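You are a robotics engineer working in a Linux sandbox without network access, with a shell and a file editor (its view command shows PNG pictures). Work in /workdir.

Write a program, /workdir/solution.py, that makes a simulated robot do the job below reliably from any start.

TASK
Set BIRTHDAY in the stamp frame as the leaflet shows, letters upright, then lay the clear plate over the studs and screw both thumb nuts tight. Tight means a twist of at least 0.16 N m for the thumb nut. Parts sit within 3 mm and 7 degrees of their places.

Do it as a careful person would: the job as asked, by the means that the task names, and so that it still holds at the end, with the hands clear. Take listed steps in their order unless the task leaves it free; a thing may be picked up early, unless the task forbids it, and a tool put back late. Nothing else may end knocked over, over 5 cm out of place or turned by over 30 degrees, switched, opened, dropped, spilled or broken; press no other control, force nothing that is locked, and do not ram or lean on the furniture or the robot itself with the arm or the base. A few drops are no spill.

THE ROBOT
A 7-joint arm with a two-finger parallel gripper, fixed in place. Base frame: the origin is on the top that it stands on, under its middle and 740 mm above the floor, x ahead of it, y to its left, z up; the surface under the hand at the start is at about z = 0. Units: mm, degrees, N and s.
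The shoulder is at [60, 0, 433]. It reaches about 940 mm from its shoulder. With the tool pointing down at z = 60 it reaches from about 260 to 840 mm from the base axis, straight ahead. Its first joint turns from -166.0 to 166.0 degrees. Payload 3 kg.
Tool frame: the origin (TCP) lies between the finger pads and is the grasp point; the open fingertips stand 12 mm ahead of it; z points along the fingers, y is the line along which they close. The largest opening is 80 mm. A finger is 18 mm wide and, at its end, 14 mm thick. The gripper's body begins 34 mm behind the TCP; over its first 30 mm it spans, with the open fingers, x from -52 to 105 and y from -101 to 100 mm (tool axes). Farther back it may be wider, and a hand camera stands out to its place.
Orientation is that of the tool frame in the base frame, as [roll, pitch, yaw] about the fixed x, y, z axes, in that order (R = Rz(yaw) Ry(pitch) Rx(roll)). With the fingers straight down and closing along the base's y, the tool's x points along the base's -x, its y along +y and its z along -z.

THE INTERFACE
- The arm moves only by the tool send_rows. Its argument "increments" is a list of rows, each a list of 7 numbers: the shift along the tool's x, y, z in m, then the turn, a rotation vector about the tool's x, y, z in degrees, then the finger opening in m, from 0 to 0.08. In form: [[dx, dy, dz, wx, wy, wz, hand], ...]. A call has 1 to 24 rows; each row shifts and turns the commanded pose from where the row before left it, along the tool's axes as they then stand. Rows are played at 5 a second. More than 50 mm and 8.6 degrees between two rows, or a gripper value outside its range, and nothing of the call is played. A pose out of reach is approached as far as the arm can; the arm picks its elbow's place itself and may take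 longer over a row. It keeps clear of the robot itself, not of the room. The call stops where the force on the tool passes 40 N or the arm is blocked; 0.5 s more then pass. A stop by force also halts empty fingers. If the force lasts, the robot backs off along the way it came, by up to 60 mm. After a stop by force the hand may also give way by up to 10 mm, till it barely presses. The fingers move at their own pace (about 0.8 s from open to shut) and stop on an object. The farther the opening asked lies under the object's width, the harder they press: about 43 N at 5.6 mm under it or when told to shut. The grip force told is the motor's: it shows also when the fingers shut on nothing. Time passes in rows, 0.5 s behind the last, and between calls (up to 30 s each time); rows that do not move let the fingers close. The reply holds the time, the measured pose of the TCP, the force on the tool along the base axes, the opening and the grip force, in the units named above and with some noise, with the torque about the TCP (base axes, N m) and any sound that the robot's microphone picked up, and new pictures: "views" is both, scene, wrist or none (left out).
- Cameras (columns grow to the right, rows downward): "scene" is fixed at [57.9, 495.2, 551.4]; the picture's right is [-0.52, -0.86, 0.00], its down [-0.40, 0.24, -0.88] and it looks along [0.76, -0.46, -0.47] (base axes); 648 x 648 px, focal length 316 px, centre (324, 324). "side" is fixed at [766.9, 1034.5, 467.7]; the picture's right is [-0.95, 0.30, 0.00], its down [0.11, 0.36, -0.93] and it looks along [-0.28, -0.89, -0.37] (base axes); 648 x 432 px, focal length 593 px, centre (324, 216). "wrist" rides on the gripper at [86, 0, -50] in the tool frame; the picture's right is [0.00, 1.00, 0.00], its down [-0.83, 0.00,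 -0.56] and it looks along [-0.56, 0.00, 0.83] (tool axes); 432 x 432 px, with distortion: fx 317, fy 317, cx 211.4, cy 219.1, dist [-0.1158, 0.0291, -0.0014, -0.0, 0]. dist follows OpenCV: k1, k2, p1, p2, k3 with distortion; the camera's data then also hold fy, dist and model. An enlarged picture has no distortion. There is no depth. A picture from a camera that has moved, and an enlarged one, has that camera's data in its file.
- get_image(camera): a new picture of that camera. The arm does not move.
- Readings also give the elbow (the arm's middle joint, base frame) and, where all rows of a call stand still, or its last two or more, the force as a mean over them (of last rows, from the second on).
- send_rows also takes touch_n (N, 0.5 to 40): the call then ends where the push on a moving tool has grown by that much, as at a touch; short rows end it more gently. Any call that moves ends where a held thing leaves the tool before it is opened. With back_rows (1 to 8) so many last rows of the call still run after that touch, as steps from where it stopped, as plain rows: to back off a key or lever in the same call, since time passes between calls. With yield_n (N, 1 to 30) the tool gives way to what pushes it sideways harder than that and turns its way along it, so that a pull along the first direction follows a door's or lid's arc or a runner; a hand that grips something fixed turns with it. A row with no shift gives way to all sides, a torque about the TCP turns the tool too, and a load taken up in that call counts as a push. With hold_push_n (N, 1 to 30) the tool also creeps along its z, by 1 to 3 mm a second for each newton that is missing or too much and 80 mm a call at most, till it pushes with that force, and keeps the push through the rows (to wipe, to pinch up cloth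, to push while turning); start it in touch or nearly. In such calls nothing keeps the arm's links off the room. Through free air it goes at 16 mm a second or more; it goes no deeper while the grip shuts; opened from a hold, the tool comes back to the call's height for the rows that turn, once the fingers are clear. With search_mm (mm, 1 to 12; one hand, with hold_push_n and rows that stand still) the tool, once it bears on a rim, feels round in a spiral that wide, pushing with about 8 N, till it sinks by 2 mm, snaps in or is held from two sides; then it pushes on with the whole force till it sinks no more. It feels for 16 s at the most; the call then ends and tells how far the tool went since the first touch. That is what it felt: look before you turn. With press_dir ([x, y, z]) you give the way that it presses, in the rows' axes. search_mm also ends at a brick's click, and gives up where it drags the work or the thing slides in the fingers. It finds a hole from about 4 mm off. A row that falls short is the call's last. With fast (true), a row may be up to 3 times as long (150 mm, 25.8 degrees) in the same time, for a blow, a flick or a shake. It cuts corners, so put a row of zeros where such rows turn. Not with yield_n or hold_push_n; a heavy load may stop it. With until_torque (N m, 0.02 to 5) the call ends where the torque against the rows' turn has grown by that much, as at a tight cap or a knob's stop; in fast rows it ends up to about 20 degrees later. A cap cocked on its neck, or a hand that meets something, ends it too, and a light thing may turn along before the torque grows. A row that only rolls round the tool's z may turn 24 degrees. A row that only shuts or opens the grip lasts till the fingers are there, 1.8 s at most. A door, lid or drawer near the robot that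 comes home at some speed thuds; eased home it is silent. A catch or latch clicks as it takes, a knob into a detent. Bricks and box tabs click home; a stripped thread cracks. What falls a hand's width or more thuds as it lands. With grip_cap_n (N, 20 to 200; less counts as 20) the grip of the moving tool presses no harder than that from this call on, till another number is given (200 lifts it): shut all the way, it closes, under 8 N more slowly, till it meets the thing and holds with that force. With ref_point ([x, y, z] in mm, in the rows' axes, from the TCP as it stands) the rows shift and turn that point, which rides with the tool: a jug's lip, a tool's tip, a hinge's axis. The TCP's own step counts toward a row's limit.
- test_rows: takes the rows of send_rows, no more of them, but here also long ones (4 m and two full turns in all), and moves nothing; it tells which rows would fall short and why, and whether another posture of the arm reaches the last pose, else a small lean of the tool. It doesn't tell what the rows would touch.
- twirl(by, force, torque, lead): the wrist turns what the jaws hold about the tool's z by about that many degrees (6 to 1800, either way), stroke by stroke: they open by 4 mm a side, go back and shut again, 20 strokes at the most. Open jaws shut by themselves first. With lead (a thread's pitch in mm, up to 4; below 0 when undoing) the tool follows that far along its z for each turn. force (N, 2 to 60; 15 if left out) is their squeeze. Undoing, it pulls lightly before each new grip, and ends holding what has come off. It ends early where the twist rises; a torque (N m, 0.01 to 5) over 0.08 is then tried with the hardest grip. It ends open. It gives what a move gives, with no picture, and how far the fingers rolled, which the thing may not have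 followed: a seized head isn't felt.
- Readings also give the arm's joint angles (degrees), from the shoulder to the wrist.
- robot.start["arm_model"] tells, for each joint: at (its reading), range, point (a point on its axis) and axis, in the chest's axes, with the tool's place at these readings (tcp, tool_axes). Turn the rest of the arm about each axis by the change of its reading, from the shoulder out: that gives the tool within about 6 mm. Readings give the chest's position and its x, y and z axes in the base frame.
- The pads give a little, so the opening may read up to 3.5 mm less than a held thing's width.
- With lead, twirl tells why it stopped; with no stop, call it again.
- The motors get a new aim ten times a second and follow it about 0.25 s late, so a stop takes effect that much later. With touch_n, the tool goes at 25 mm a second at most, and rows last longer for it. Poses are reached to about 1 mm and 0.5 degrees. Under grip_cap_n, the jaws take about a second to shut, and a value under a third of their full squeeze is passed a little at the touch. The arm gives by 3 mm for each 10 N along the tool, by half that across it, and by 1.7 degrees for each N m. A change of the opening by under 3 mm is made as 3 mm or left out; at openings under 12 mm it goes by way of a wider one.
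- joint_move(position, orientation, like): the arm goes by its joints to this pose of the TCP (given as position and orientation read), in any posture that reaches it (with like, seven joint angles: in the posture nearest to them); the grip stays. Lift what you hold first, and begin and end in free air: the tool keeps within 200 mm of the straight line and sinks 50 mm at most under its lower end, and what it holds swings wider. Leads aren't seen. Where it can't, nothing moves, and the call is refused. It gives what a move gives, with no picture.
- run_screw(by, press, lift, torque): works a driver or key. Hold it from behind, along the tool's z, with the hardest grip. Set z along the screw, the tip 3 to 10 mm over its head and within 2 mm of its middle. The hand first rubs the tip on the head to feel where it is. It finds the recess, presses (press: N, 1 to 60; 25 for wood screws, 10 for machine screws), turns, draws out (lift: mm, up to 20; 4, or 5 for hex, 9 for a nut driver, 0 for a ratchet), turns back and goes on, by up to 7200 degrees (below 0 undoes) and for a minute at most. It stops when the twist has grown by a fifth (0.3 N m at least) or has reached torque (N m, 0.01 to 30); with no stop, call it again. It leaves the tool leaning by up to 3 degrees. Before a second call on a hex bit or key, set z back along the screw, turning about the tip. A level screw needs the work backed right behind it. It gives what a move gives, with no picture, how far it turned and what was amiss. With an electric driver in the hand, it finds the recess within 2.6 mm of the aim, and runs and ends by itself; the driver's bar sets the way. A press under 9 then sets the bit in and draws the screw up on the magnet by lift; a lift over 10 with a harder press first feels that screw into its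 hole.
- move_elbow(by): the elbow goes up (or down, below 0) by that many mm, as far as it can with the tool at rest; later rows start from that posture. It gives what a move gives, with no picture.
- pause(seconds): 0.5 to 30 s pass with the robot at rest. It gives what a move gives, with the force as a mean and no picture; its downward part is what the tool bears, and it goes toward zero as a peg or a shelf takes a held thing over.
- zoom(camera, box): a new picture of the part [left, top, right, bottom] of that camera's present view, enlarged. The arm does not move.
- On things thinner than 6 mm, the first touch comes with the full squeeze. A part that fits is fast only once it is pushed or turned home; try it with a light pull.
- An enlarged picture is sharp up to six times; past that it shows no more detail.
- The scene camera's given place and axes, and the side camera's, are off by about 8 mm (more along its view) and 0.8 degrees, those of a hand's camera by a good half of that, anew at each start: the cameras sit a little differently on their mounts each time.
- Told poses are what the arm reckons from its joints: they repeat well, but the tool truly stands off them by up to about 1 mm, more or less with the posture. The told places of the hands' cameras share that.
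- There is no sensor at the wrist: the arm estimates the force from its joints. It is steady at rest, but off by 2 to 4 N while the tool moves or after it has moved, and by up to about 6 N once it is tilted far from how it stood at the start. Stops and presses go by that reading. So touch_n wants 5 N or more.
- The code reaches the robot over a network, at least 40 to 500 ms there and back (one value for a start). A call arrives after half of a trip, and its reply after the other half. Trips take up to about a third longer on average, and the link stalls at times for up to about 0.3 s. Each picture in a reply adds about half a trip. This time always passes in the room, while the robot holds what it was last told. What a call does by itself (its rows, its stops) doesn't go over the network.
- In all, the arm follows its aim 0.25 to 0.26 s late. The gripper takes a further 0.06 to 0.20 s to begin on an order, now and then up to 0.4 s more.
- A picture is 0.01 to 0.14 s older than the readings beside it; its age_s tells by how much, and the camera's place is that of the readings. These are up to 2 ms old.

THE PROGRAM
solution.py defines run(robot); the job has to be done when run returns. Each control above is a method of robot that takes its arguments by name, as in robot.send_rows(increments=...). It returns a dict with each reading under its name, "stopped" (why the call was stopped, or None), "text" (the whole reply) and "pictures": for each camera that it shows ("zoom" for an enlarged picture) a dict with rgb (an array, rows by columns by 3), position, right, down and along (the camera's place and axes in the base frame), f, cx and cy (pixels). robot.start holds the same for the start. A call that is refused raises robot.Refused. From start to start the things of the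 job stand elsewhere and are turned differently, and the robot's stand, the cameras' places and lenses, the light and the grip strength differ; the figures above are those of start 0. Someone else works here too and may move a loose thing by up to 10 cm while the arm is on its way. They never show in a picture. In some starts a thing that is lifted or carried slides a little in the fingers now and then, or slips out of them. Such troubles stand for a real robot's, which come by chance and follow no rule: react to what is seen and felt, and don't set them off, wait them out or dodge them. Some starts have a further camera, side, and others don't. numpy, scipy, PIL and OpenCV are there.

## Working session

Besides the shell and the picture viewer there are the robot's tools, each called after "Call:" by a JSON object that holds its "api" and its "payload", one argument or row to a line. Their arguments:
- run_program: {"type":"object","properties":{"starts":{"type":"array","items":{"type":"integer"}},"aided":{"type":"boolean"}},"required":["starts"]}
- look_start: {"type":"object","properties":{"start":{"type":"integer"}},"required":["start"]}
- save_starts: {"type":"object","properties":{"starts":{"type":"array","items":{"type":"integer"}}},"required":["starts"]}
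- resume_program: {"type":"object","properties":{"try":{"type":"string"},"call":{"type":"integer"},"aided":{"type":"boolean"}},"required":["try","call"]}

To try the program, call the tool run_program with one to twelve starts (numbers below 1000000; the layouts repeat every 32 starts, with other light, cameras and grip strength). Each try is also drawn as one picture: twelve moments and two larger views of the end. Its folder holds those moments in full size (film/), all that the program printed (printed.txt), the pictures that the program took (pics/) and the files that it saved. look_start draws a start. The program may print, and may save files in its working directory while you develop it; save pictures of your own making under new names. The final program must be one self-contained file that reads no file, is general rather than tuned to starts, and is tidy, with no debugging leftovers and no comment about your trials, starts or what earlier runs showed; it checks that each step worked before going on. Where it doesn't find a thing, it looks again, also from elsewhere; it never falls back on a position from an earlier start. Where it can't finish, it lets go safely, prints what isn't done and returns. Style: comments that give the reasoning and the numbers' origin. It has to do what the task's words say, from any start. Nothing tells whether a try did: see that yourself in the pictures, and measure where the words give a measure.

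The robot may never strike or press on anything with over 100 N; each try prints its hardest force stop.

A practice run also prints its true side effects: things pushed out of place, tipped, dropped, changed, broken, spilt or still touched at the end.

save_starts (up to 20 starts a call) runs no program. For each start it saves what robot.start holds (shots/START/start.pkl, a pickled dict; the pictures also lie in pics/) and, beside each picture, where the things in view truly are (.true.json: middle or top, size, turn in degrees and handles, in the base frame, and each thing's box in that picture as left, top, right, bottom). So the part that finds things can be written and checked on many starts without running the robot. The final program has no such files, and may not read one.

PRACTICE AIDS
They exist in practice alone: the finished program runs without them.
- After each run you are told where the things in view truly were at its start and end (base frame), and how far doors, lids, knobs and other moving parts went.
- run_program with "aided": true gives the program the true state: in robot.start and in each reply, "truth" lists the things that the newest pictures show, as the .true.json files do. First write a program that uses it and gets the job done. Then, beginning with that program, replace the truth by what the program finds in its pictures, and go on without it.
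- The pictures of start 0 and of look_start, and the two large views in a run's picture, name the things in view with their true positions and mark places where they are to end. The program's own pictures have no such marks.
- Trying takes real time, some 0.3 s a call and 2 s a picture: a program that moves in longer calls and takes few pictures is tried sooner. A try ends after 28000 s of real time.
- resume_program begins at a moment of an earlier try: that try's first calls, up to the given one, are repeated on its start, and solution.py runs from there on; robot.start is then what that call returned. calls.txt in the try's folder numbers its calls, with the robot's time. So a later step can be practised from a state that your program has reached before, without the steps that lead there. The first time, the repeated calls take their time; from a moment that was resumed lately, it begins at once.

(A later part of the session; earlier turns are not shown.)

```bash
cd /workdir && wc -l src/*.py && cat build.sh && cat /tmp/ed.py && cat src/a_base.py
```

```text
   269 src/a_base.py
   299 src/b_arm.py
   172 src/c_frame.py
   289 src/d_parts.py
    55 src/dev.py
   194 src/e_room.py
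   310 src/f_kinds.py
    73 src/g_start.py
   328 src/h_bench.py
   188 src/i_plan.py
   195 src/j_handle.py
   288 src/k_steps.py
    56 src/l_turn.py
    82 src/m_run.py
     3 src/x_all.py
    52 src/x_drop.py
     9 src/x_p1.py
    10 src/x_s2.py
    29 src/x_stress.py
    34 src/x_survey.py
    16 src/x_t.py
  2951 total
#!/bin/bash
# build.sh x_file : dev build
cd /workdir; cat src/[a-m]_*.py src/dev.py src/$1.py > solution.py; python3 -c "import ast;ast.parse(open('solution.py').read())"
def sub(f,a,b,n=1):
    f='/workdir/src/'+f; s=open(f).read(); assert s.count(a)>=1,(f,a); open(f,'w').write(s.replace(a,b) if n==0 else s.replace(a,b,n))
def between(f,a,b,new):
    f='/workdir/src/'+f; s=open(f).read(); i=s.index(a); j=s.index(b,i); open(f,'w').write(s[:i]+new+s[j:])
"""Sets BIRTHDAY in the stamp frame, lays the clear plate over the studs and tightens both nuts."""
import collections
import functools
import itertools

import cv2
import numpy as np
from scipy.ndimage import map_coordinates
from scipy.optimize import least_squares
from scipy.spatial import KDTree
from scipy.spatial.transform import Rotation

# Lengths are in mm and angles in degrees. A pose is a 4 x 4 matrix.

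# ---------------------------------------------------------------- the kit
# Sizes are measured on the parts. The frame's axes: x along the row from socket 1 to 8, y away
# from the printed numbers, origin in the middle of its top face.
FRAME_SIZE = (210.0, 44.0, 16.5)
FRAME_TOP = 28.5                    # above the table, when it sits in its holder
HOLDER_RIM, POCKET_DEPTH = 22.0, 10.0
SOCKET_SIZE = (13.0, 17.0)
SOCKET_X = (np.arange(8) - 3.5) * 17.0
STUD_X = 86.5
# Heights above the frame's top: of its collars and studs, and of the tops of the mounted parts.
COLLAR_TOP, STUD_TOP = 12.2, 26.7
PEG_TOP, PLATE_TOP, NUT_TOP = 12.5, COLLAR_TOP + 6, COLLAR_TOP + 20
PEG_HEIGHT = 33.0

UP = np.array([0.0, 0.0, 1.0])
# Sets of motions that a fit may change: shifts along x, y, z are 0 to 2, turns about them 3 to 5.
ALL, LEVEL, UPRIGHT = [0, 1, 2, 3, 4, 5], [0, 1, 5], [0, 1, 2, 5]


class Trouble(Exception):
    """A step didn't work; the message tells what was seen or felt."""


# ---------------------------------------------------------------- poses
def pose(at=(0, 0, 0), turn=None):
    T = np.eye(4)
    T[:3, 3] = at
    if turn is not None:
        T[:3, :3] = turn
    return T


def rotvec(vector):
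    return cv2.Rodrigues(np.radians(np.array(vector, float)))[0]


def rot(axis, angle):
    return rotvec(np.eye(3)['xyz'.index(axis)] * angle)


def turn_between(A, B):
    """The rotation vector from A to B, in A's axes."""
    return Rotation.from_matrix(A[:3, :3].T @ B[:3, :3]).as_rotvec(degrees=True)


def flat(x, y, z, yaw):
    return pose((x, y, z), rot('z', yaw))


def yaw_of(T):
    return np.degrees(np.arctan2(T[1, 0], T[0, 0]))


def shifted(T, by):
    return pose(T[:3, 3] + by, T[:3, :3])


def at_height(T, z):
    return pose((*T[:2, 3], z), T[:3, :3])


def tilt_of(T):
    """The angle between a pose's z and the vertical, up or down."""
    return np.degrees(np.arccos(min(abs(T[2, 2]), 1.0)))


def apply(T, points):
    return np.asarray(points, float) @ T[:3, :3].T + T[:3, 3]


inv = np.linalg.inv
norm = np.linalg.norm


def unit(v):
    return v / np.maximum(norm(v, axis=-1, keepdims=True), 1e-9)


def wrap(angle, low=-180.0):
    return (angle - low) % 360.0 + low


def corners(low, high):
    return np.array(list(itertools.product(*zip(low, high))), float)


# ---------------------------------------------------------------- pictures
class View:
    """A picture and its camera. `mount` corrects the camera's told pose, in its own axes."""

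    def __init__(self, picture, mount=None):
        self.rgb = np.ascontiguousarray(picture['rgb'])
        axes = np.column_stack([picture[k] for k in ('right', 'down', 'along')])
        self.told = pose(picture['position'], Rotation.from_matrix(axes).as_matrix())
        self.T = self.told if mount is None else self.told @ mount
        self.f = picture['f']
        # The told centre counts from a pixel's corner; arrays count from its middle.
        self.centre = np.array([picture['cx'], picture['cy']]) - 0.5
        self.k1, self.k2 = picture.get('dist', (0, 0))[:2]
        self.size = np.array(self.rgb.shape[1::-1])
        self.hidden = np.zeros(self.rgb.shape[:2], np.uint8)   # where the fingers are
        self.gain = np.ones(3)                                 # takes out the colour cast

    @property
    def eye(self):
        return self.T[:3, 3]

    def colours(self):
        """The picture without its colour cast and grain."""
        return cv2.GaussianBlur((self.rgb * self.gain).astype(np.float32), (0, 0), 0.8) + 1

    def project(self, points, T=None):
        T = self.T if T is None else T
        q = (np.asarray(points, float) - T[:3, 3]) @ T[:3, :3]
        xy = q[..., :2] / np.maximum(q[..., 2:], 1.0)
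        if self.k1:
            r2 = np.minimum((xy ** 2).sum(-1, keepdims=True), 2.0)
            xy = xy * (1 + self.k1 * r2 + self.k2 * r2 ** 2)
        return xy * self.f + self.centre

    def rays(self, pixels):
        seen = xy = (np.asarray(pixels, float) - self.centre) / self.f
        for _ in range(8 if self.k1 else 0):
            r2 = (xy ** 2).sum(-1, keepdims=True)
            xy = seen / (1 + self.k1 * r2 + self.k2 * r2 ** 2)
        return np.concatenate([xy, np.ones_like(xy[..., :1])], -1) @ self.T[:3, :3].T

    def on_level(self, pixels, z):
        ray = self.rays(pixels)
        return self.eye + ray * (z - self.eye[2]) / np.minimum(ray[..., 2:], -1e-3)

    def scale(self, point):
        """Pixels per mm at that point."""
        return self.f / max((point - self.eye) @ self.T[:3, 2], 1.0)

    def shows(self, pixels, border=2):
        inside = ((pixels >= border) & (pixels <= self.size - 1 - border)).all(-1)
        at = np.clip(np.round(pixels), 0, self.size - 1).astype(int)
        return inside & (self.hidden[at[..., 1], at[..., 0]] == 0)

    def box_round(self, points, margin, T=None):
        """The square to enlarge for these points and `margin` mm round them, or None."""
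        T = self.T if T is None else T
        points = np.atleast_2d(points)
        pixels = self.project(points, T)
        spare = margin * self.f / max(np.mean((points - T[:3, 3]) @ T[:3, 2]), 30)
        low, high = (np.clip(p, 0, self.size) for p in (pixels.min(0) - spare, pixels.max(0) + spare))
        if (high - low).min() < 8:
            return None
        # An enlargement is sharp up to six times.
        half = np.clip((high - low).max(), self.size.max() / 6, self.size.min()) / 2
        middle = np.clip((low + high) / 2, half, self.size - half)
        return [int(round(v)) for v in (*(middle - half), *(middle + half))]

    def outline(self, points):
        """Mask of the convex body with these corners."""
        mask = np.zeros_like(self.hidden)
        pixels = np.clip(self.project(points), -5000, 5000)
        cv2.fillConvexPoly(mask, cv2.convexHull(np.round(pixels * 8).astype(np.int32)), 1, shift=3)
        return mask

    def flatten(self, T, half, step, image=None):
        """The plane z = 0 of T as a map, rows along its y and columns along its x, with the
        mask of what the picture shows of it."""
        image = self.rgb if image is None else image
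        x, y = (np.arange(-round(h / step), round(h / step) + 1) * step for h in half)
        grid = np.stack(np.broadcast_arrays(x[None, :], y[:, None], 0.0), -1)
        pixels = self.project(apply(T, grid)).astype(np.float32)
        blur = 0.4 * step * self.scale(T[:3, 3])
        if 0.6 < blur < 6:
            image = cv2.GaussianBlur(image, (0, 0), blur)
        return (cv2.remap(image, pixels, None, cv2.INTER_LINEAR, borderMode=cv2.BORDER_REPLICATE),
                self.shows(pixels, 0))


def edge_offsets(view, image, points, tangents, outward, reach, signed):
    """Looks across model edges, `reach` mm either way, for the sharpest step in `image`.

    With `signed`, only steps that get brighter going outward count. Returns which points found
    one, where it lies, the pixel normals and the slopes as a share of the brightness there."""
    at = view.project(points)
    along = unit(view.project(points + 0.1 * tangents) - at)
    normal = along[:, ::-1] * (1, -1)
    normal *= np.where(((view.project(points + 0.1 * outward) - at) * normal).sum(1) < 0, -1, 1)[:, None]
    span = max(2.5, reach * view.scale(points.mean(0)))
    steps = np.arange(-np.ceil(span * 2) - 2, np.ceil(span * 2) + 3) / 2
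    line = at[:, None] + steps[None, :, None] * normal[:, None]
    # Five parallel lines are averaged against the grain of the picture.
    wide = (line[None] + np.arange(-2, 3)[:, None, None, None] * along[None, :, None]).astype(np.float32)
    values = np.mean([cv2.remap(image, w, None, cv2.INTER_LINEAR, borderMode=cv2.BORDER_REPLICATE)
                      for w in wide], 0).reshape(len(at), len(steps), -1)
    slope = np.gradient(cv2.GaussianBlur(values, (7, 1), 1.4).reshape(values.shape), axis=1) * 2
    slope = slope[..., 0] if signed else norm(slope, axis=2)
    # Of two like steps the nearer one wins.
    best = (slope * (1 - 0.4 * (steps / steps[-1]) ** 2))[:, 2:-2].argmax(1) + 2
    rows = np.arange(len(at))
    for _ in range(2):
        best = np.clip(best + np.sign(slope[rows, best + 1] - slope[rows, best - 1]).astype(int)
                       * (np.maximum(slope[rows, best + 1], slope[rows, best - 1]) > slope[rows, best]),
                       1, len(steps) - 2)
    before, peak, after = (slope[rows, best + k] for k in (-1, 0, 1))
    shift = steps[best] + np.clip(0.25 * (after - before) / np.maximum(2 * peak - before - after, 1e-6), -0.5, 0.5)
    found = at + shift[:, None] * normal
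    ok = (peak >= np.maximum(before, after)) & (peak > 0) & view.shows(at, 4) & view.shows(found, 4)
    return ok, found, normal, peak / (values[rows, best].mean(1) + 12)


def placed_edges(T, edges):
    return apply(T, edges[:, 0]), edges[:, 1] @ T[:3, :3].T, edges[:, 2] @ T[:3, :3].T


def moved(T, x):
    """The pose after a shift x[:3] and a turn x[3:], both along its own axes."""
    return T @ pose(x[:3], rotvec(x[3:]))


def fit_views(sights, T, free, reaches, signed=False, faint=0.015):
    """Moves a model until its edges lie on steps in the pictures.

    A sight is a view, its image and the edges that it shows, as rows of point, tangent and outward
    normal. `free` lists which of the six motions of moved() may change. Returns the pose and the
    share of the shown edges that were met."""
    met = 0.0
    for reach in reaches:
        steps, shown = [], 0
        for view, image, edges in sights:
            points, tangents, outward = placed_edges(T, edges)
            ok, found, normal, strength = edge_offsets(view, image, points, tangents, outward, reach, signed)
            ok &= strength > faint
            shown += view.shows(view.project(points), 4).sum()
            if ok.sum() >= 12:
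                steps.append((view, edges[ok, 0], found[ok], normal[ok], view.scale(points[ok].mean(0))))
        if not steps:
            return T, 0.0

        def misses(values):
            tried = moved(T, np.eye(6)[:, free] @ values)
            # The faint pull towards the guess settles motions that the edges leave open.
            return np.concatenate([((view.project(apply(tried, points)) - found) * normal).sum(1) / scale
                                   for view, points, found, normal, scale in steps] + [0.01 * values])

        fit = least_squares(misses, np.zeros(len(free)), loss='cauchy', f_scale=0.3 * reach, max_nfev=12)
        T = moved(T, np.eye(6)[:, free] @ fit.x)
        # An edge is met within 0.35 mm or a pixel; several views agree to some 0.6 mm only.
        met = (abs(fit.fun[:-len(free)]) < max(0.35 if len(sights) == 1 else 0.6, 1 / steps[0][-1])).sum() / shown
    return T, met


def fit_edges(view, image, T, edges, *arguments, **options):
    return fit_views([(view, image, edges)], T, *arguments, **options)


def red_image(view):
    """The red channel, in which wood is brightest against holes, ink and the black holder."""
    return view.rgb[..., 0].astype(np.float32)
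```

```bash
cd /workdir && cat src/b_arm.py src/c_frame.py
```

```text
# ---------------------------------------------------------------- the arm
SHOULDER = np.array([60.0, 0.0, 433.0])
ARM_SPAN = (232.0, 712.0)   # shoulder to wrist: 223 folded and 719 stretched, less a reserve
UPPER_ARM, FOREARM = 326.6, 392.8
WRIST_BACK, WRIST_ASIDE = 207.0, 88.0   # the wrist's place from the TCP, by the arm model
ROLL_RANGE = (-200.0, 110.0)            # the last joint's range, less 9 degrees a side
CAMERA = np.array([86.0, 0.0, -50.0])   # in the tool's axes
DOWN = np.diag([-1.0, 1.0, -1.0])       # fingers down, camera towards the base's -x
OUT_OF_REACH = 'a pose was out of reach'


def azimuth(point):
    return np.degrees(np.arctan2(point[1] - SHOULDER[1], point[0] - SHOULDER[0]))


def radius(point):
    return norm(point[:2] - SHOULDER[:2])


def polar(r, angle, z):
    return np.array([*(SHOULDER[:2] + r * rot('z', angle)[:2, 0]), z])


def within(point, near, far):
    """The point, moved towards or away from the first joint's axis into that ring."""
    return polar(np.clip(radius(point), near, far), azimuth(point), point[2])


def hand(yaw, pitch=0.0):
    """The tool's axes: the camera looks towards `yaw`; `pitch` swings the fingers to its side."""
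    return rot('z', yaw) @ DOWN @ rot('y', pitch)


def lean_and_roll(T):
    """Splits the tool's axes into a lean from the vertical and about the last joint's angle."""
    axis = np.cross(-UP, T[:3, 2])
    lean = unit(axis) * np.degrees(np.arctan2(norm(axis), -T[2, 2]))
    yaw = yaw_of(rotvec(-lean) @ T[:3, :3] @ DOWN)
    # The gap in the joint's range lies round 135 degrees.
    return lean, wrap(azimuth(T[:3, 3]) - yaw, -225.0)


def wrist_of(T):
    """Where the wrist is when it stands aside towards the shoulder, as in a long reach."""
    axis = T[:3, 2]
    back = T[:3, 3] - WRIST_BACK * axis
    # Close to the base the offset still points at the first joint's axis, not up.
    aim = np.array([*SHOULDER[:2], back[2] + 0.25 * (SHOULDER[2] - back[2])]) - back
    return back + WRIST_ASIDE * unit(aim - (aim @ axis) * axis)


def nominal_joints(T):
    """About the joint angles for this pose with the elbow at its top."""
    wrist = wrist_of(T)
    span = np.clip(norm(wrist - SHOULDER), 100, 719)

    def corner(a, b, opposite):
        return np.degrees(np.arccos((a * a + b * b - opposite * opposite) / (2 * a * b)))

    # The elbow stands 82.5 mm aside, so the links' lines are 14.6 and 12.1 degrees off their axes.
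    shoulder = np.degrees(np.arctan2(radius(wrist), wrist[2] - SHOULDER[2])) - corner(UPPER_ARM, span, FOREARM) - 14.6
    elbow = 206.7 - corner(UPPER_ARM, FOREARM, span)
    outward = np.degrees(np.arctan2(T[:3, 2] @ rot('z', azimuth(wrist))[:, 0], -T[2, 2]))
    return [azimuth(wrist), shoulder, 0.0, elbow, 0.0, 180 - outward - shoulder - elbow, lean_and_roll(T)[1]]


def reserve(T):
    """How many mm the arm is from being fully stretched or folded, or from its own column. A degree
    to the stop of the wrist's bend (-33 degrees, less a reserve) counts as 3 mm."""
    span = norm(wrist_of(T) - SHOULDER)
    if span > 450:
        return ARM_SPAN[1] - span
    # The robot keeps the fingers 180 mm, the camera 160 and the hand's ends 105 from the column's axis.
    near = [radius(p) for p in apply(T, [(0, 0, 0), CAMERA, (0, -101, -35), (0, 101, -35)])] - np.array([180, 165, 110, 110])
    return min(span - ARM_SPAN[0], 3 * (nominal_joints(T)[5] + 28), *near)


def line(A, B, step, angle=6.0):
    """Poses on the straight way from A to B, at most `step` mm and `angle` degrees apart."""
    turn, way = turn_between(A, B), B[:3, 3] - A[:3, 3]
    n = int(max(1, np.ceil(norm(way) / step), np.ceil(norm(turn) / angle)))
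    return [pose(A[:3, 3] + way * k / n, A[:3, :3] @ rotvec(turn * k / n)) for k in range(1, n + 1)]


def reachable(T, spare=0.0):
    """The pose, moved along the radius as little as it takes to bring it within reach."""
    for _ in range(40):
        if reserve(T) >= spare:
            break
        at = T[:3, 3]
        T = pose(polar(radius(at) + (-6 if radius(at) > 500 else 6), azimuth(at), at[2]), T[:3, :3])
    return T


def sweep(A, B):
    """Poses from A to B: on the straight line, but round the base, within reach, and with the
    last joint kept off the gap in its range."""
    def coordinates(T):
        lean, roll = lean_and_roll(T)
        return np.array([*T[:3, 3], roll, *(rot('z', -azimuth(T[:3, 3])) @ lean)])

    a, b = coordinates(A), coordinates(B)
    length = norm((b - a)[:2])
    t = np.linspace(0, 1, 101)
    c = a + (b - a) * t[:, None]
    # The hand is 100 mm wide a side, and the stand reaches 80 mm beyond the first joint's axis.
    least = np.minimum(300, np.minimum(radius(a) + 0.6 * length * t, radius(b) + 0.6 * length * (1 - t)))
    angle = np.array([azimuth(p) for p in c])
    at = np.array([polar(max(radius(p), r), q, p[2]) for p, r, q in zip(c, least, angle)])
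    if abs(angle[-1] - angle[0]) > 120:
        angle = np.linspace(angle[0], angle[-1], len(t))
        at = np.array([polar(radius(p), q, p[2]) for p, q in zip(at, angle)])
    # A row may hold 50 mm and 8.6 degrees.
    turn = abs(np.diff(angle - c[:, 3])) + norm(np.diff(c[:, 4:], axis=0), axis=1) \
        + abs(np.diff(angle)) * np.radians(norm(c[1:, 4:], axis=1))
    cost = np.r_[0, np.cumsum(np.maximum(norm(np.diff(at, axis=0), axis=1) / 44, turn / 8) + 1e-6)]
    # Start and end are eased; the middle is then 1.2 times as fast as the mean.
    n = int(np.ceil(1.2 * cost[-1]))
    k = np.arange(1, n) / n
    table = np.column_stack([at, angle, c[:, 3:]])
    poses = []
    for done in cost[-1] * (k - 0.2 * np.sin(2 * np.pi * k) / (2 * np.pi)):
        row = [np.interp(done, cost, column) for column in table.T]
        poses.append(reachable(pose(row[:3], rotvec(rot('z', row[3]) @ row[5:]) @ hand(row[3] - row[4]))))
    return poses + [B]


def finger_corners(gap, side, grow=0.0):
    """One finger as two convex bodies in the tool's axes: its tip, and the shank that spreads."""
    y = gap / 2
    tip = corners((-9 - grow, y - grow, -7), (9 + grow, y + 14 + grow, 12 + grow))
    shank = np.vstack([corners((-9 - grow, y + 5 - grow, -5), (9 + grow, y + 14 + grow, -5)),
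                       corners((-11 - grow, y + 8 - grow, -37), (11 + grow, y + 26 + grow, -22))])
    return [body * (1, side, 1) for body in (tip, shank)]


class Arm:
    """Sends rows, keeps track of the commanded pose, and takes the hand camera's pictures."""

    def __init__(self, robot):
        self.robot = robot
        self.mount = np.eye(4)
        self.gain = np.ones(3)
        self.opening = 80.0
        self.note(robot.start)
        self.aim = self.T
        self.blank = View(robot.start['pictures']['wrist'])
        self.camera = pose(CAMERA, (inv(self.T) @ self.blank.told)[:3, :3])     # as told, in the tool's axes

    def note(self, reply):
        self.reply = reply
        self.T = pose(reply['position'], Rotation.from_euler('xyz', reply['orientation'], degrees=True).as_matrix())
        self.gap = reply['finger_gap']
        self.stop = reply['stopped']
        self.settled = False

    def rows(self, poses):
        """The rows to these poses, and the pose they end at. The robot rounds a row to 0.1 mm and
        0.01 degrees, so each row makes up for the rounding of those before it."""
        rows, last = [], self.aim
        for T in poses:
            shift, turn = np.round((inv(last) @ T)[:3, 3], 1), np.round(turn_between(last, T), 2)
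            rows.append([float(v) for v in (*shift / 1000, *turn, self.opening / 1000)])
            last = moved(last, np.r_[shift, turn])
        return rows, last

    def play(self, poses, opening=None, **options):
        """Goes through the poses. Returns False where the robot stopped on the way."""
        if opening is not None:
            self.opening = float(np.clip(opening, 0, 80))
        limits = np.array([49.0, 8.5]) * (3 if options.get('fast') else 1)
        poses = [T for A, B in zip([self.aim] + poses, poses) for T in line(A, B, *limits)]
        calls = int(np.ceil(len(poses) / 24))
        for part in np.array_split(np.arange(len(poses)), calls):
            rows, self.aim = self.rows([poses[i] for i in part])
            self.note(self.robot.send_rows(increments=rows, **options))
            if not self.stop and any(key.startswith('out of reach') for key in self.reply):
                self.stop = OUT_OF_REACH
            if self.stop:
                self.aim = self.T
                return False
        return True

    def straight(self, T, step=20.0, rest=0, **options):
        return self.play(line(self.aim, T, step) + [T] * rest, **options)

    def follow(self, poses, opening=None):
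        """A long way through free air."""
        for part in np.array_split(np.arange(len(poses)), int(np.ceil(len(poses) / 24))):
            if not self.play([poses[i] for i in part], opening):
                return False
            self.straighten()
        return True

    def swing(self, T, rest=1):
        return self.follow(sweep(self.aim, T) + [T] * rest)

    def rise(self, by, **options):
        return self.straight(shifted(self.aim, by * UP), 15, **options)

    def trim(self, T, tolerance=0.2):
        """Goes to the pose and takes out the millimetre or so that the joints' friction leaves."""
        if not self.straight(T, 10, 1):
            return False
        for _ in range(3):
            miss = T[:3, 3] - self.T[:3, 3]
            if norm(miss) < tolerance and norm(turn_between(T, self.T)) < 2 * tolerance:
                break
            if norm(miss) > 4:
                self.stop = 'it stays %.0f mm off its aim' % norm(miss)
                self.aim = self.T
                return False
            aim = pose(self.aim[:3, 3] + 0.8 * miss, self.aim[:3, :3] @ rotvec(0.8 * turn_between(self.T, T)))
            if not self.play([aim, aim]):
                return False
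        return True

    def feel_down(self, depth, touch=7.0, slow=()):
        """Goes down till the hand or its load touches. Between the two depths `slow` it creeps,
        since a stop takes effect 0.25 s late. Returns how far it went."""
        start, done, poses = self.T[2, 3], 0.0, []
        while done < depth:
            done = min(depth, done + (1.2 if slow and slow[0] - 3 < done < slow[1] else 4.0))
            poses.append(shifted(self.aim, -done * UP))
        self.play(poses, touch_n=touch)
        return start - self.T[2, 3]

    def straighten(self):
        """Turns of the hand drag the elbow sideways, till joints end at their stops."""
        if abs(self.reply['joint angles'][2]) > 38:
            self.note(self.robot.move_elbow(by=80))

    @property
    def twisted(self):
        """Where the wrist is about straight, rolls of the hand go into the forearm and stay there."""
        angles = self.reply['joint angles']
        return abs(angles[2]) > 80 or abs(angles[4]) > (80 if tilt_of(self.T) < 10 else 125)

    def untwist(self, T):
        """Goes to the pose in the plain posture. The hand may swing 200 mm aside and 50 mm down."""
        angles = Rotation.from_matrix(T[:3, :3]).as_euler('xyz', degrees=True)
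        try:
            self.note(self.robot.joint_move(position=T[:3, 3].tolist(), orientation=angles.tolist(),
                                            like=[float(q) for q in nominal_joints(T)]))
            self.aim = self.T
        except self.robot.Refused:
            pass    # the present posture may serve, too

    def grip(self, opening, **options):
        return self.play([self.aim], opening, **options)

    def settle(self):
        if not self.settled:
            self.note(self.robot.pause(seconds=0.5))
            self.settled = True

    def seen(self, picture):
        """A picture's told place and the tool's differ by about 1 mm. The hand is steered by the
        tool's, so the camera's is reckoned from that."""
        view = View(picture)
        view.told[:3, 3] = self.T[:3, 3] + view.told[:3, :3] @ self.camera[:3, :3].T @ self.camera[:3, 3]
        view.T = view.told @ self.mount
        view.gain = self.gain
        for side in (-1, 1):
            for body in finger_corners(self.gap, side, 0.7 if self.calibrated else 5.0):
                view.hidden |= view.outline(apply(self.T, body))
        return view

    @property
    def calibrated(self):
        return not np.array_equal(self.mount, np.eye(4))

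    def picture(self):
        self.settle()
        return self.seen(self.robot.get_image(camera='wrist')['pictures']['wrist'])

    def zoom(self, points, margin):
        """An enlarged picture of these points and `margin` mm round them, or None."""
        self.settle()
        box = self.blank.box_round(points, margin, self.T @ self.camera @ self.mount)
        return box and self.seen(self.robot.zoom(camera='wrist', box=box)['pictures']['zoom'])


def looking_at(point, axes, distance, slant):
    """The tool pose from which the camera sees the point `slant` degrees off the fingers' way."""
    return pose(point - axes @ (CAMERA + distance * rot('y', -slant)[:, 2]), axes)


def vantage(point, roll, distance, slant, low=90.0):
    """A pose to look at the point from, leaning only as far as the reach asks for."""
    angle = azimuth(point)
    for lean in (0, 10, 20, 30) if radius(point) > 500 else (0, -10, -20):
        T = looking_at(point, rotvec(rot('z', angle)[:, 1] * -lean) @ hand(angle - roll), distance, slant)
        T[2, 3] = max(T[2, 3], low)
        if reserve(T) >= 25:
            break
    return reachable(T, 25)


# ---------------------------------------------------------------- seeing the frame
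def socket(frame, k, lift=0.0):
    """The pose of a peg that is `lift` mm over its seat in socket k."""
    return frame @ pose((SOCKET_X[k], 0, PEG_TOP + lift))


def rectangle_edges(x, width, depth, z=0.0, spacing=2.0, inset=1.8):
    """Points on a level rectangle's sides, with their tangents and outward normals."""
    rows = []
    for side in (-1, 1):
        for t in np.linspace(inset - width / 2, width / 2 - inset, int(width / spacing)):
            rows.append((x + t, side * depth / 2, z, 1, 0, 0, 0, side, 0))
        for t in np.linspace(inset - depth / 2, depth / 2 - inset, int(depth / spacing)):
            rows.append((x + side * width / 2, t, z, 0, 1, 0, side, 0, 0))
    return np.array(rows, float).reshape(-1, 3, 3)


def circle_edges(r, z=0.0, sign=1, x=0.0):
    return np.stack([RING * r + (x, 0, z), np.cross(UP, RING), sign * RING], 1)


RING = np.array([rot('z', a)[:, 0] for a in range(0, 360, 10)])
# The rims are rounded, so that a socket looks 0.1 mm smaller than it is.
SOCKET_EDGES = [rectangle_edges(x, SOCKET_SIZE[0] - 0.1, SOCKET_SIZE[1] - 0.1) for x in SOCKET_X]


def pattern_matches(image, shown, pattern, angles, count):
    """The best matches of a pattern, a function of x and y in cells that is NaN outside it, on a
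    map. Returns (correlation, column, row, angle), best first."""
    shown = shown.astype(np.float32)
    image = (image - np.median(image[shown > 0])) * shown
    paint, reach = pattern
    y, x = np.mgrid[-reach:reach + 1, -reach:reach + 1]
    best, best_angle = np.full(image.shape, -1.0), np.zeros(image.shape)

    def total(values, kernel):
        return cv2.filter2D(values, -1, kernel, borderType=cv2.BORDER_CONSTANT)

    for angle in angles:
        c, s = rot('z', angle)[:2, 0]
        kernel = paint(c * x + s * y, c * y - s * x)
        inside = np.isfinite(kernel).astype(np.float32)
        kernel = np.nan_to_num(kernel - np.nanmean(kernel)).astype(np.float32)
        n = inside.sum()
        spread = np.maximum(total(image ** 2, inside) - total(image, inside) ** 2 / n, 0.002 * n)
        score = total(image, kernel) / np.sqrt(spread * (kernel ** 2).sum()) * shown
        best_angle[score > best] = angle
        best = np.maximum(best, score)
    found = []
    for _ in range(count):
        row, column = np.unravel_index(best.argmax(), best.shape)
        found.append((best[row, column], column, row, best_angle[row, column]))
        cv2.circle(best, (int(column), int(row)), reach, -1, -1)
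    return found


def socket_pattern(step):
    """The row of dark sockets in its wooden bar, from above."""
    def paint(x, y):
        x, y = abs(x) * step, abs(y) * step
        hole = (y < 8.5) & (x < 66) & (abs(x % 17 - 8.5) < 6.5)
        return np.where((x < 78) & (y < 20), -1.0 * hole, np.nan)

    return paint, int(82 / step)


def frame_candidates(view):
    """Places in a wide picture that look like the row of sockets, with their scores."""
    step, half = 2.0, 1000
    image, shown = view.flatten(pose(UP * FRAME_TOP), (half, half), step, np.log(red_image(view) + 12))
    axis = np.arange(-half, half + 1, step)
    x, y = np.meshgrid(axis, axis)
    # Farther than 4 mm a pixel the sockets merge; beyond 1 m they would be out of reach.
    shown &= (np.hypot(x, y) < half) & (np.hypot(np.hypot(x - view.eye[0], y - view.eye[1]), view.eye[2]) < 4 * view.f)
    if shown.sum() < 2000:
        return []
    left, top, width, height = cv2.boundingRect(shown.astype(np.uint8))
    part = np.s_[top:top + height, left:left + width]
    return [(score, flat(axis[left + column], axis[top + row], FRAME_TOP, angle)) for score, column, row, angle
            in pattern_matches(image[part], shown[part], socket_pattern(step), range(0, 180, 4), 3) if score > 0.55]


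def match_sockets(view, guess, slack, turn):
    """Finds the row of sockets within `slack` mm and `turn` degrees of the guess, or None."""
    step = 1.0
    log = np.log(red_image(view) + 12)
    matches = []
    # A camera's told place may be 15 mm off along its view, which changes the row's seen length.
    for farther in (-14, -7, 0, 7, 14):
        level = shifted(guess, farther * unit(guess[:3, 3] - view.eye))
        image, shown = view.flatten(level, (84 + slack, 30 + slack), step, log)
        if shown.mean() < 0.2:
            return None
        score, column, row, angle = pattern_matches(
            image, shown, socket_pattern(step), np.arange(-turn, turn + 1, 1.5), 1)[0]
        matches.append((score, level @ flat((column - image.shape[1] // 2) * step, (row - len(image) // 2) * step, 0, angle)))
    score, T = max(matches, key=lambda match: match[0])
    # A plain dark stripe scores up to 0.65, too; only the sockets ripple with their pitch.
    strip = view.flatten(T, (68, 5), step, log)[0].mean(0)
    strip -= strip.mean()
    ripple = abs(strip @ np.exp(2j * np.pi * np.arange(len(strip)) * step / 17)) ** 2 * 2 / len(strip)
    return T if score > 0.65 and ripple > 0.3 * (strip @ strip) else None


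def numbers_in_front(views, T):
    """The frame's pose, turned so that the printed numbers lie at -y."""
    ink = 0.0
    for view in views:
        image, shown = view.flatten(T, (64, 19), 0.25, np.log(red_image(view) + 12))
        # The numbers stand 11 to 19 mm from the middle; bare wood is even at their size.
        detail = np.maximum(cv2.GaussianBlur(image, (0, 0), 8) - cv2.GaussianBlur(image, (0, 0), 1), 0)
        both = shown[:28] & shown[::-1][:28]
        ink += ((detail[:28] - detail[::-1][:28]) * both).sum()
    return T if ink > 0 else T @ flat(0, 0, 0, 180)


def fit_mount(views, T):
    """Fits the frame's pose and the camera's true mounting to views from several sides.

    Returns the two poses and the median miss in mm."""
    edges = np.vstack(SOCKET_EDGES)
    images = [red_image(view) for view, _ in views]
    sightings = []
    # Each view first finds the edges by itself, starting from its own match.
    for (view, guess), image in zip(views, images):
        guess, _ = fit_edges(view, image, guess, edges, ALL, (2.0, 1.2, 0.6), True, 0.03)
        ok, found, normal, strength = edge_offsets(view, image, *placed_edges(guess, edges), 0.5, True)
        ok &= strength > 0.03
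        sightings.append((view, edges[ok, 0], found[ok], normal[ok], view.scale(T[:3, 3])))

    def unpack(x):
        return T @ flat(*x[:4]), pose(x[4:7], rotvec(x[7:]))

    def misses(x):
        frame, mount = unpack(x)
        parts = [((view.project(apply(frame, points), view.told @ mount) - found) * normal).sum(1) / scale
                 for view, points, found, normal, scale in sightings]
        # A pose is told to some 0.3 mm, which a view's points share: hence the heavy weight on
        # the frame's known height.
        return np.concatenate(parts + [np.full(60, frame[2, 3] - FRAME_TOP)])

    fit = least_squares(misses, np.zeros(10), loss='soft_l1', f_scale=0.3)
    return (*unpack(fit.x), np.median(abs(fit.fun)))


def refit_frame(view, T, filled, capped, free):
    """Fits the frame to its empty sockets, to the collars that no nut caps, and to those sides of
    its top that stand out against the holder. Returns its pose and the share of the edges met."""
    def shown(edges, covers):
        mask = np.max([view.hidden] + [view.outline(apply(T, body)) for body in covers], 0)
        pixels = view.project(apply(T, edges[:, 0]))
        at = np.clip(np.round(pixels), 0, view.size - 1).astype(int)
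        return edges[view.shows(pixels, 4) & (mask[at[:, 1], at[:, 0]] == 0)]

    sides = rectangle_edges(0, FRAME_SIZE[0] - 0.1, FRAME_SIZE[1] - 0.1, spacing=3.0)
    sides = sides[((apply(inv(T), view.eye) - sides[:, 0]) * sides[:, 2]).sum(1) < 0]
    sides[:, 2] *= -1
    nuts = [NUT * 1.1 + (x, 0, z) for x in capped for z in (NUT_TOP, STUD_TOP + 14)]
    studs = [corners((x - 3, -3, COLLAR_TOP), (x + 3, 3, STUD_TOP + 1)) for x in (-STUD_X, STUD_X)]
    collars = [corners((x - 9, -9, 0), (x + 9, 9, COLLAR_TOP + 1)) for x in (-STUD_X, STUD_X)]
    heads = [HEAD * 1.1 + (SOCKET_X[k], 0, 13) for k in filled]
    edges = np.vstack([shown(np.vstack([sides] + [SOCKET_EDGES[k] for k in range(8) if k not in filled]),
                             nuts + studs + collars + heads),
                       shown(np.vstack([circle_edges(8, COLLAR_TOP, x=x) for x in (-STUD_X, STUD_X)]), nuts + studs)])
    if len(edges) < 20:
        return T, 0.0
    # Sockets and holder are darker than the wood; what the collars mirror may be of any colour.
    if len(filled) < 8:
        return fit_edges(view, red_image(view), T, edges, free, (2.5, 1.2, 0.6), True, 0.01)
    return fit_edges(view, view.colours(), T, edges, free, (1.8, 1.0, 0.6), faint=0.006)
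```

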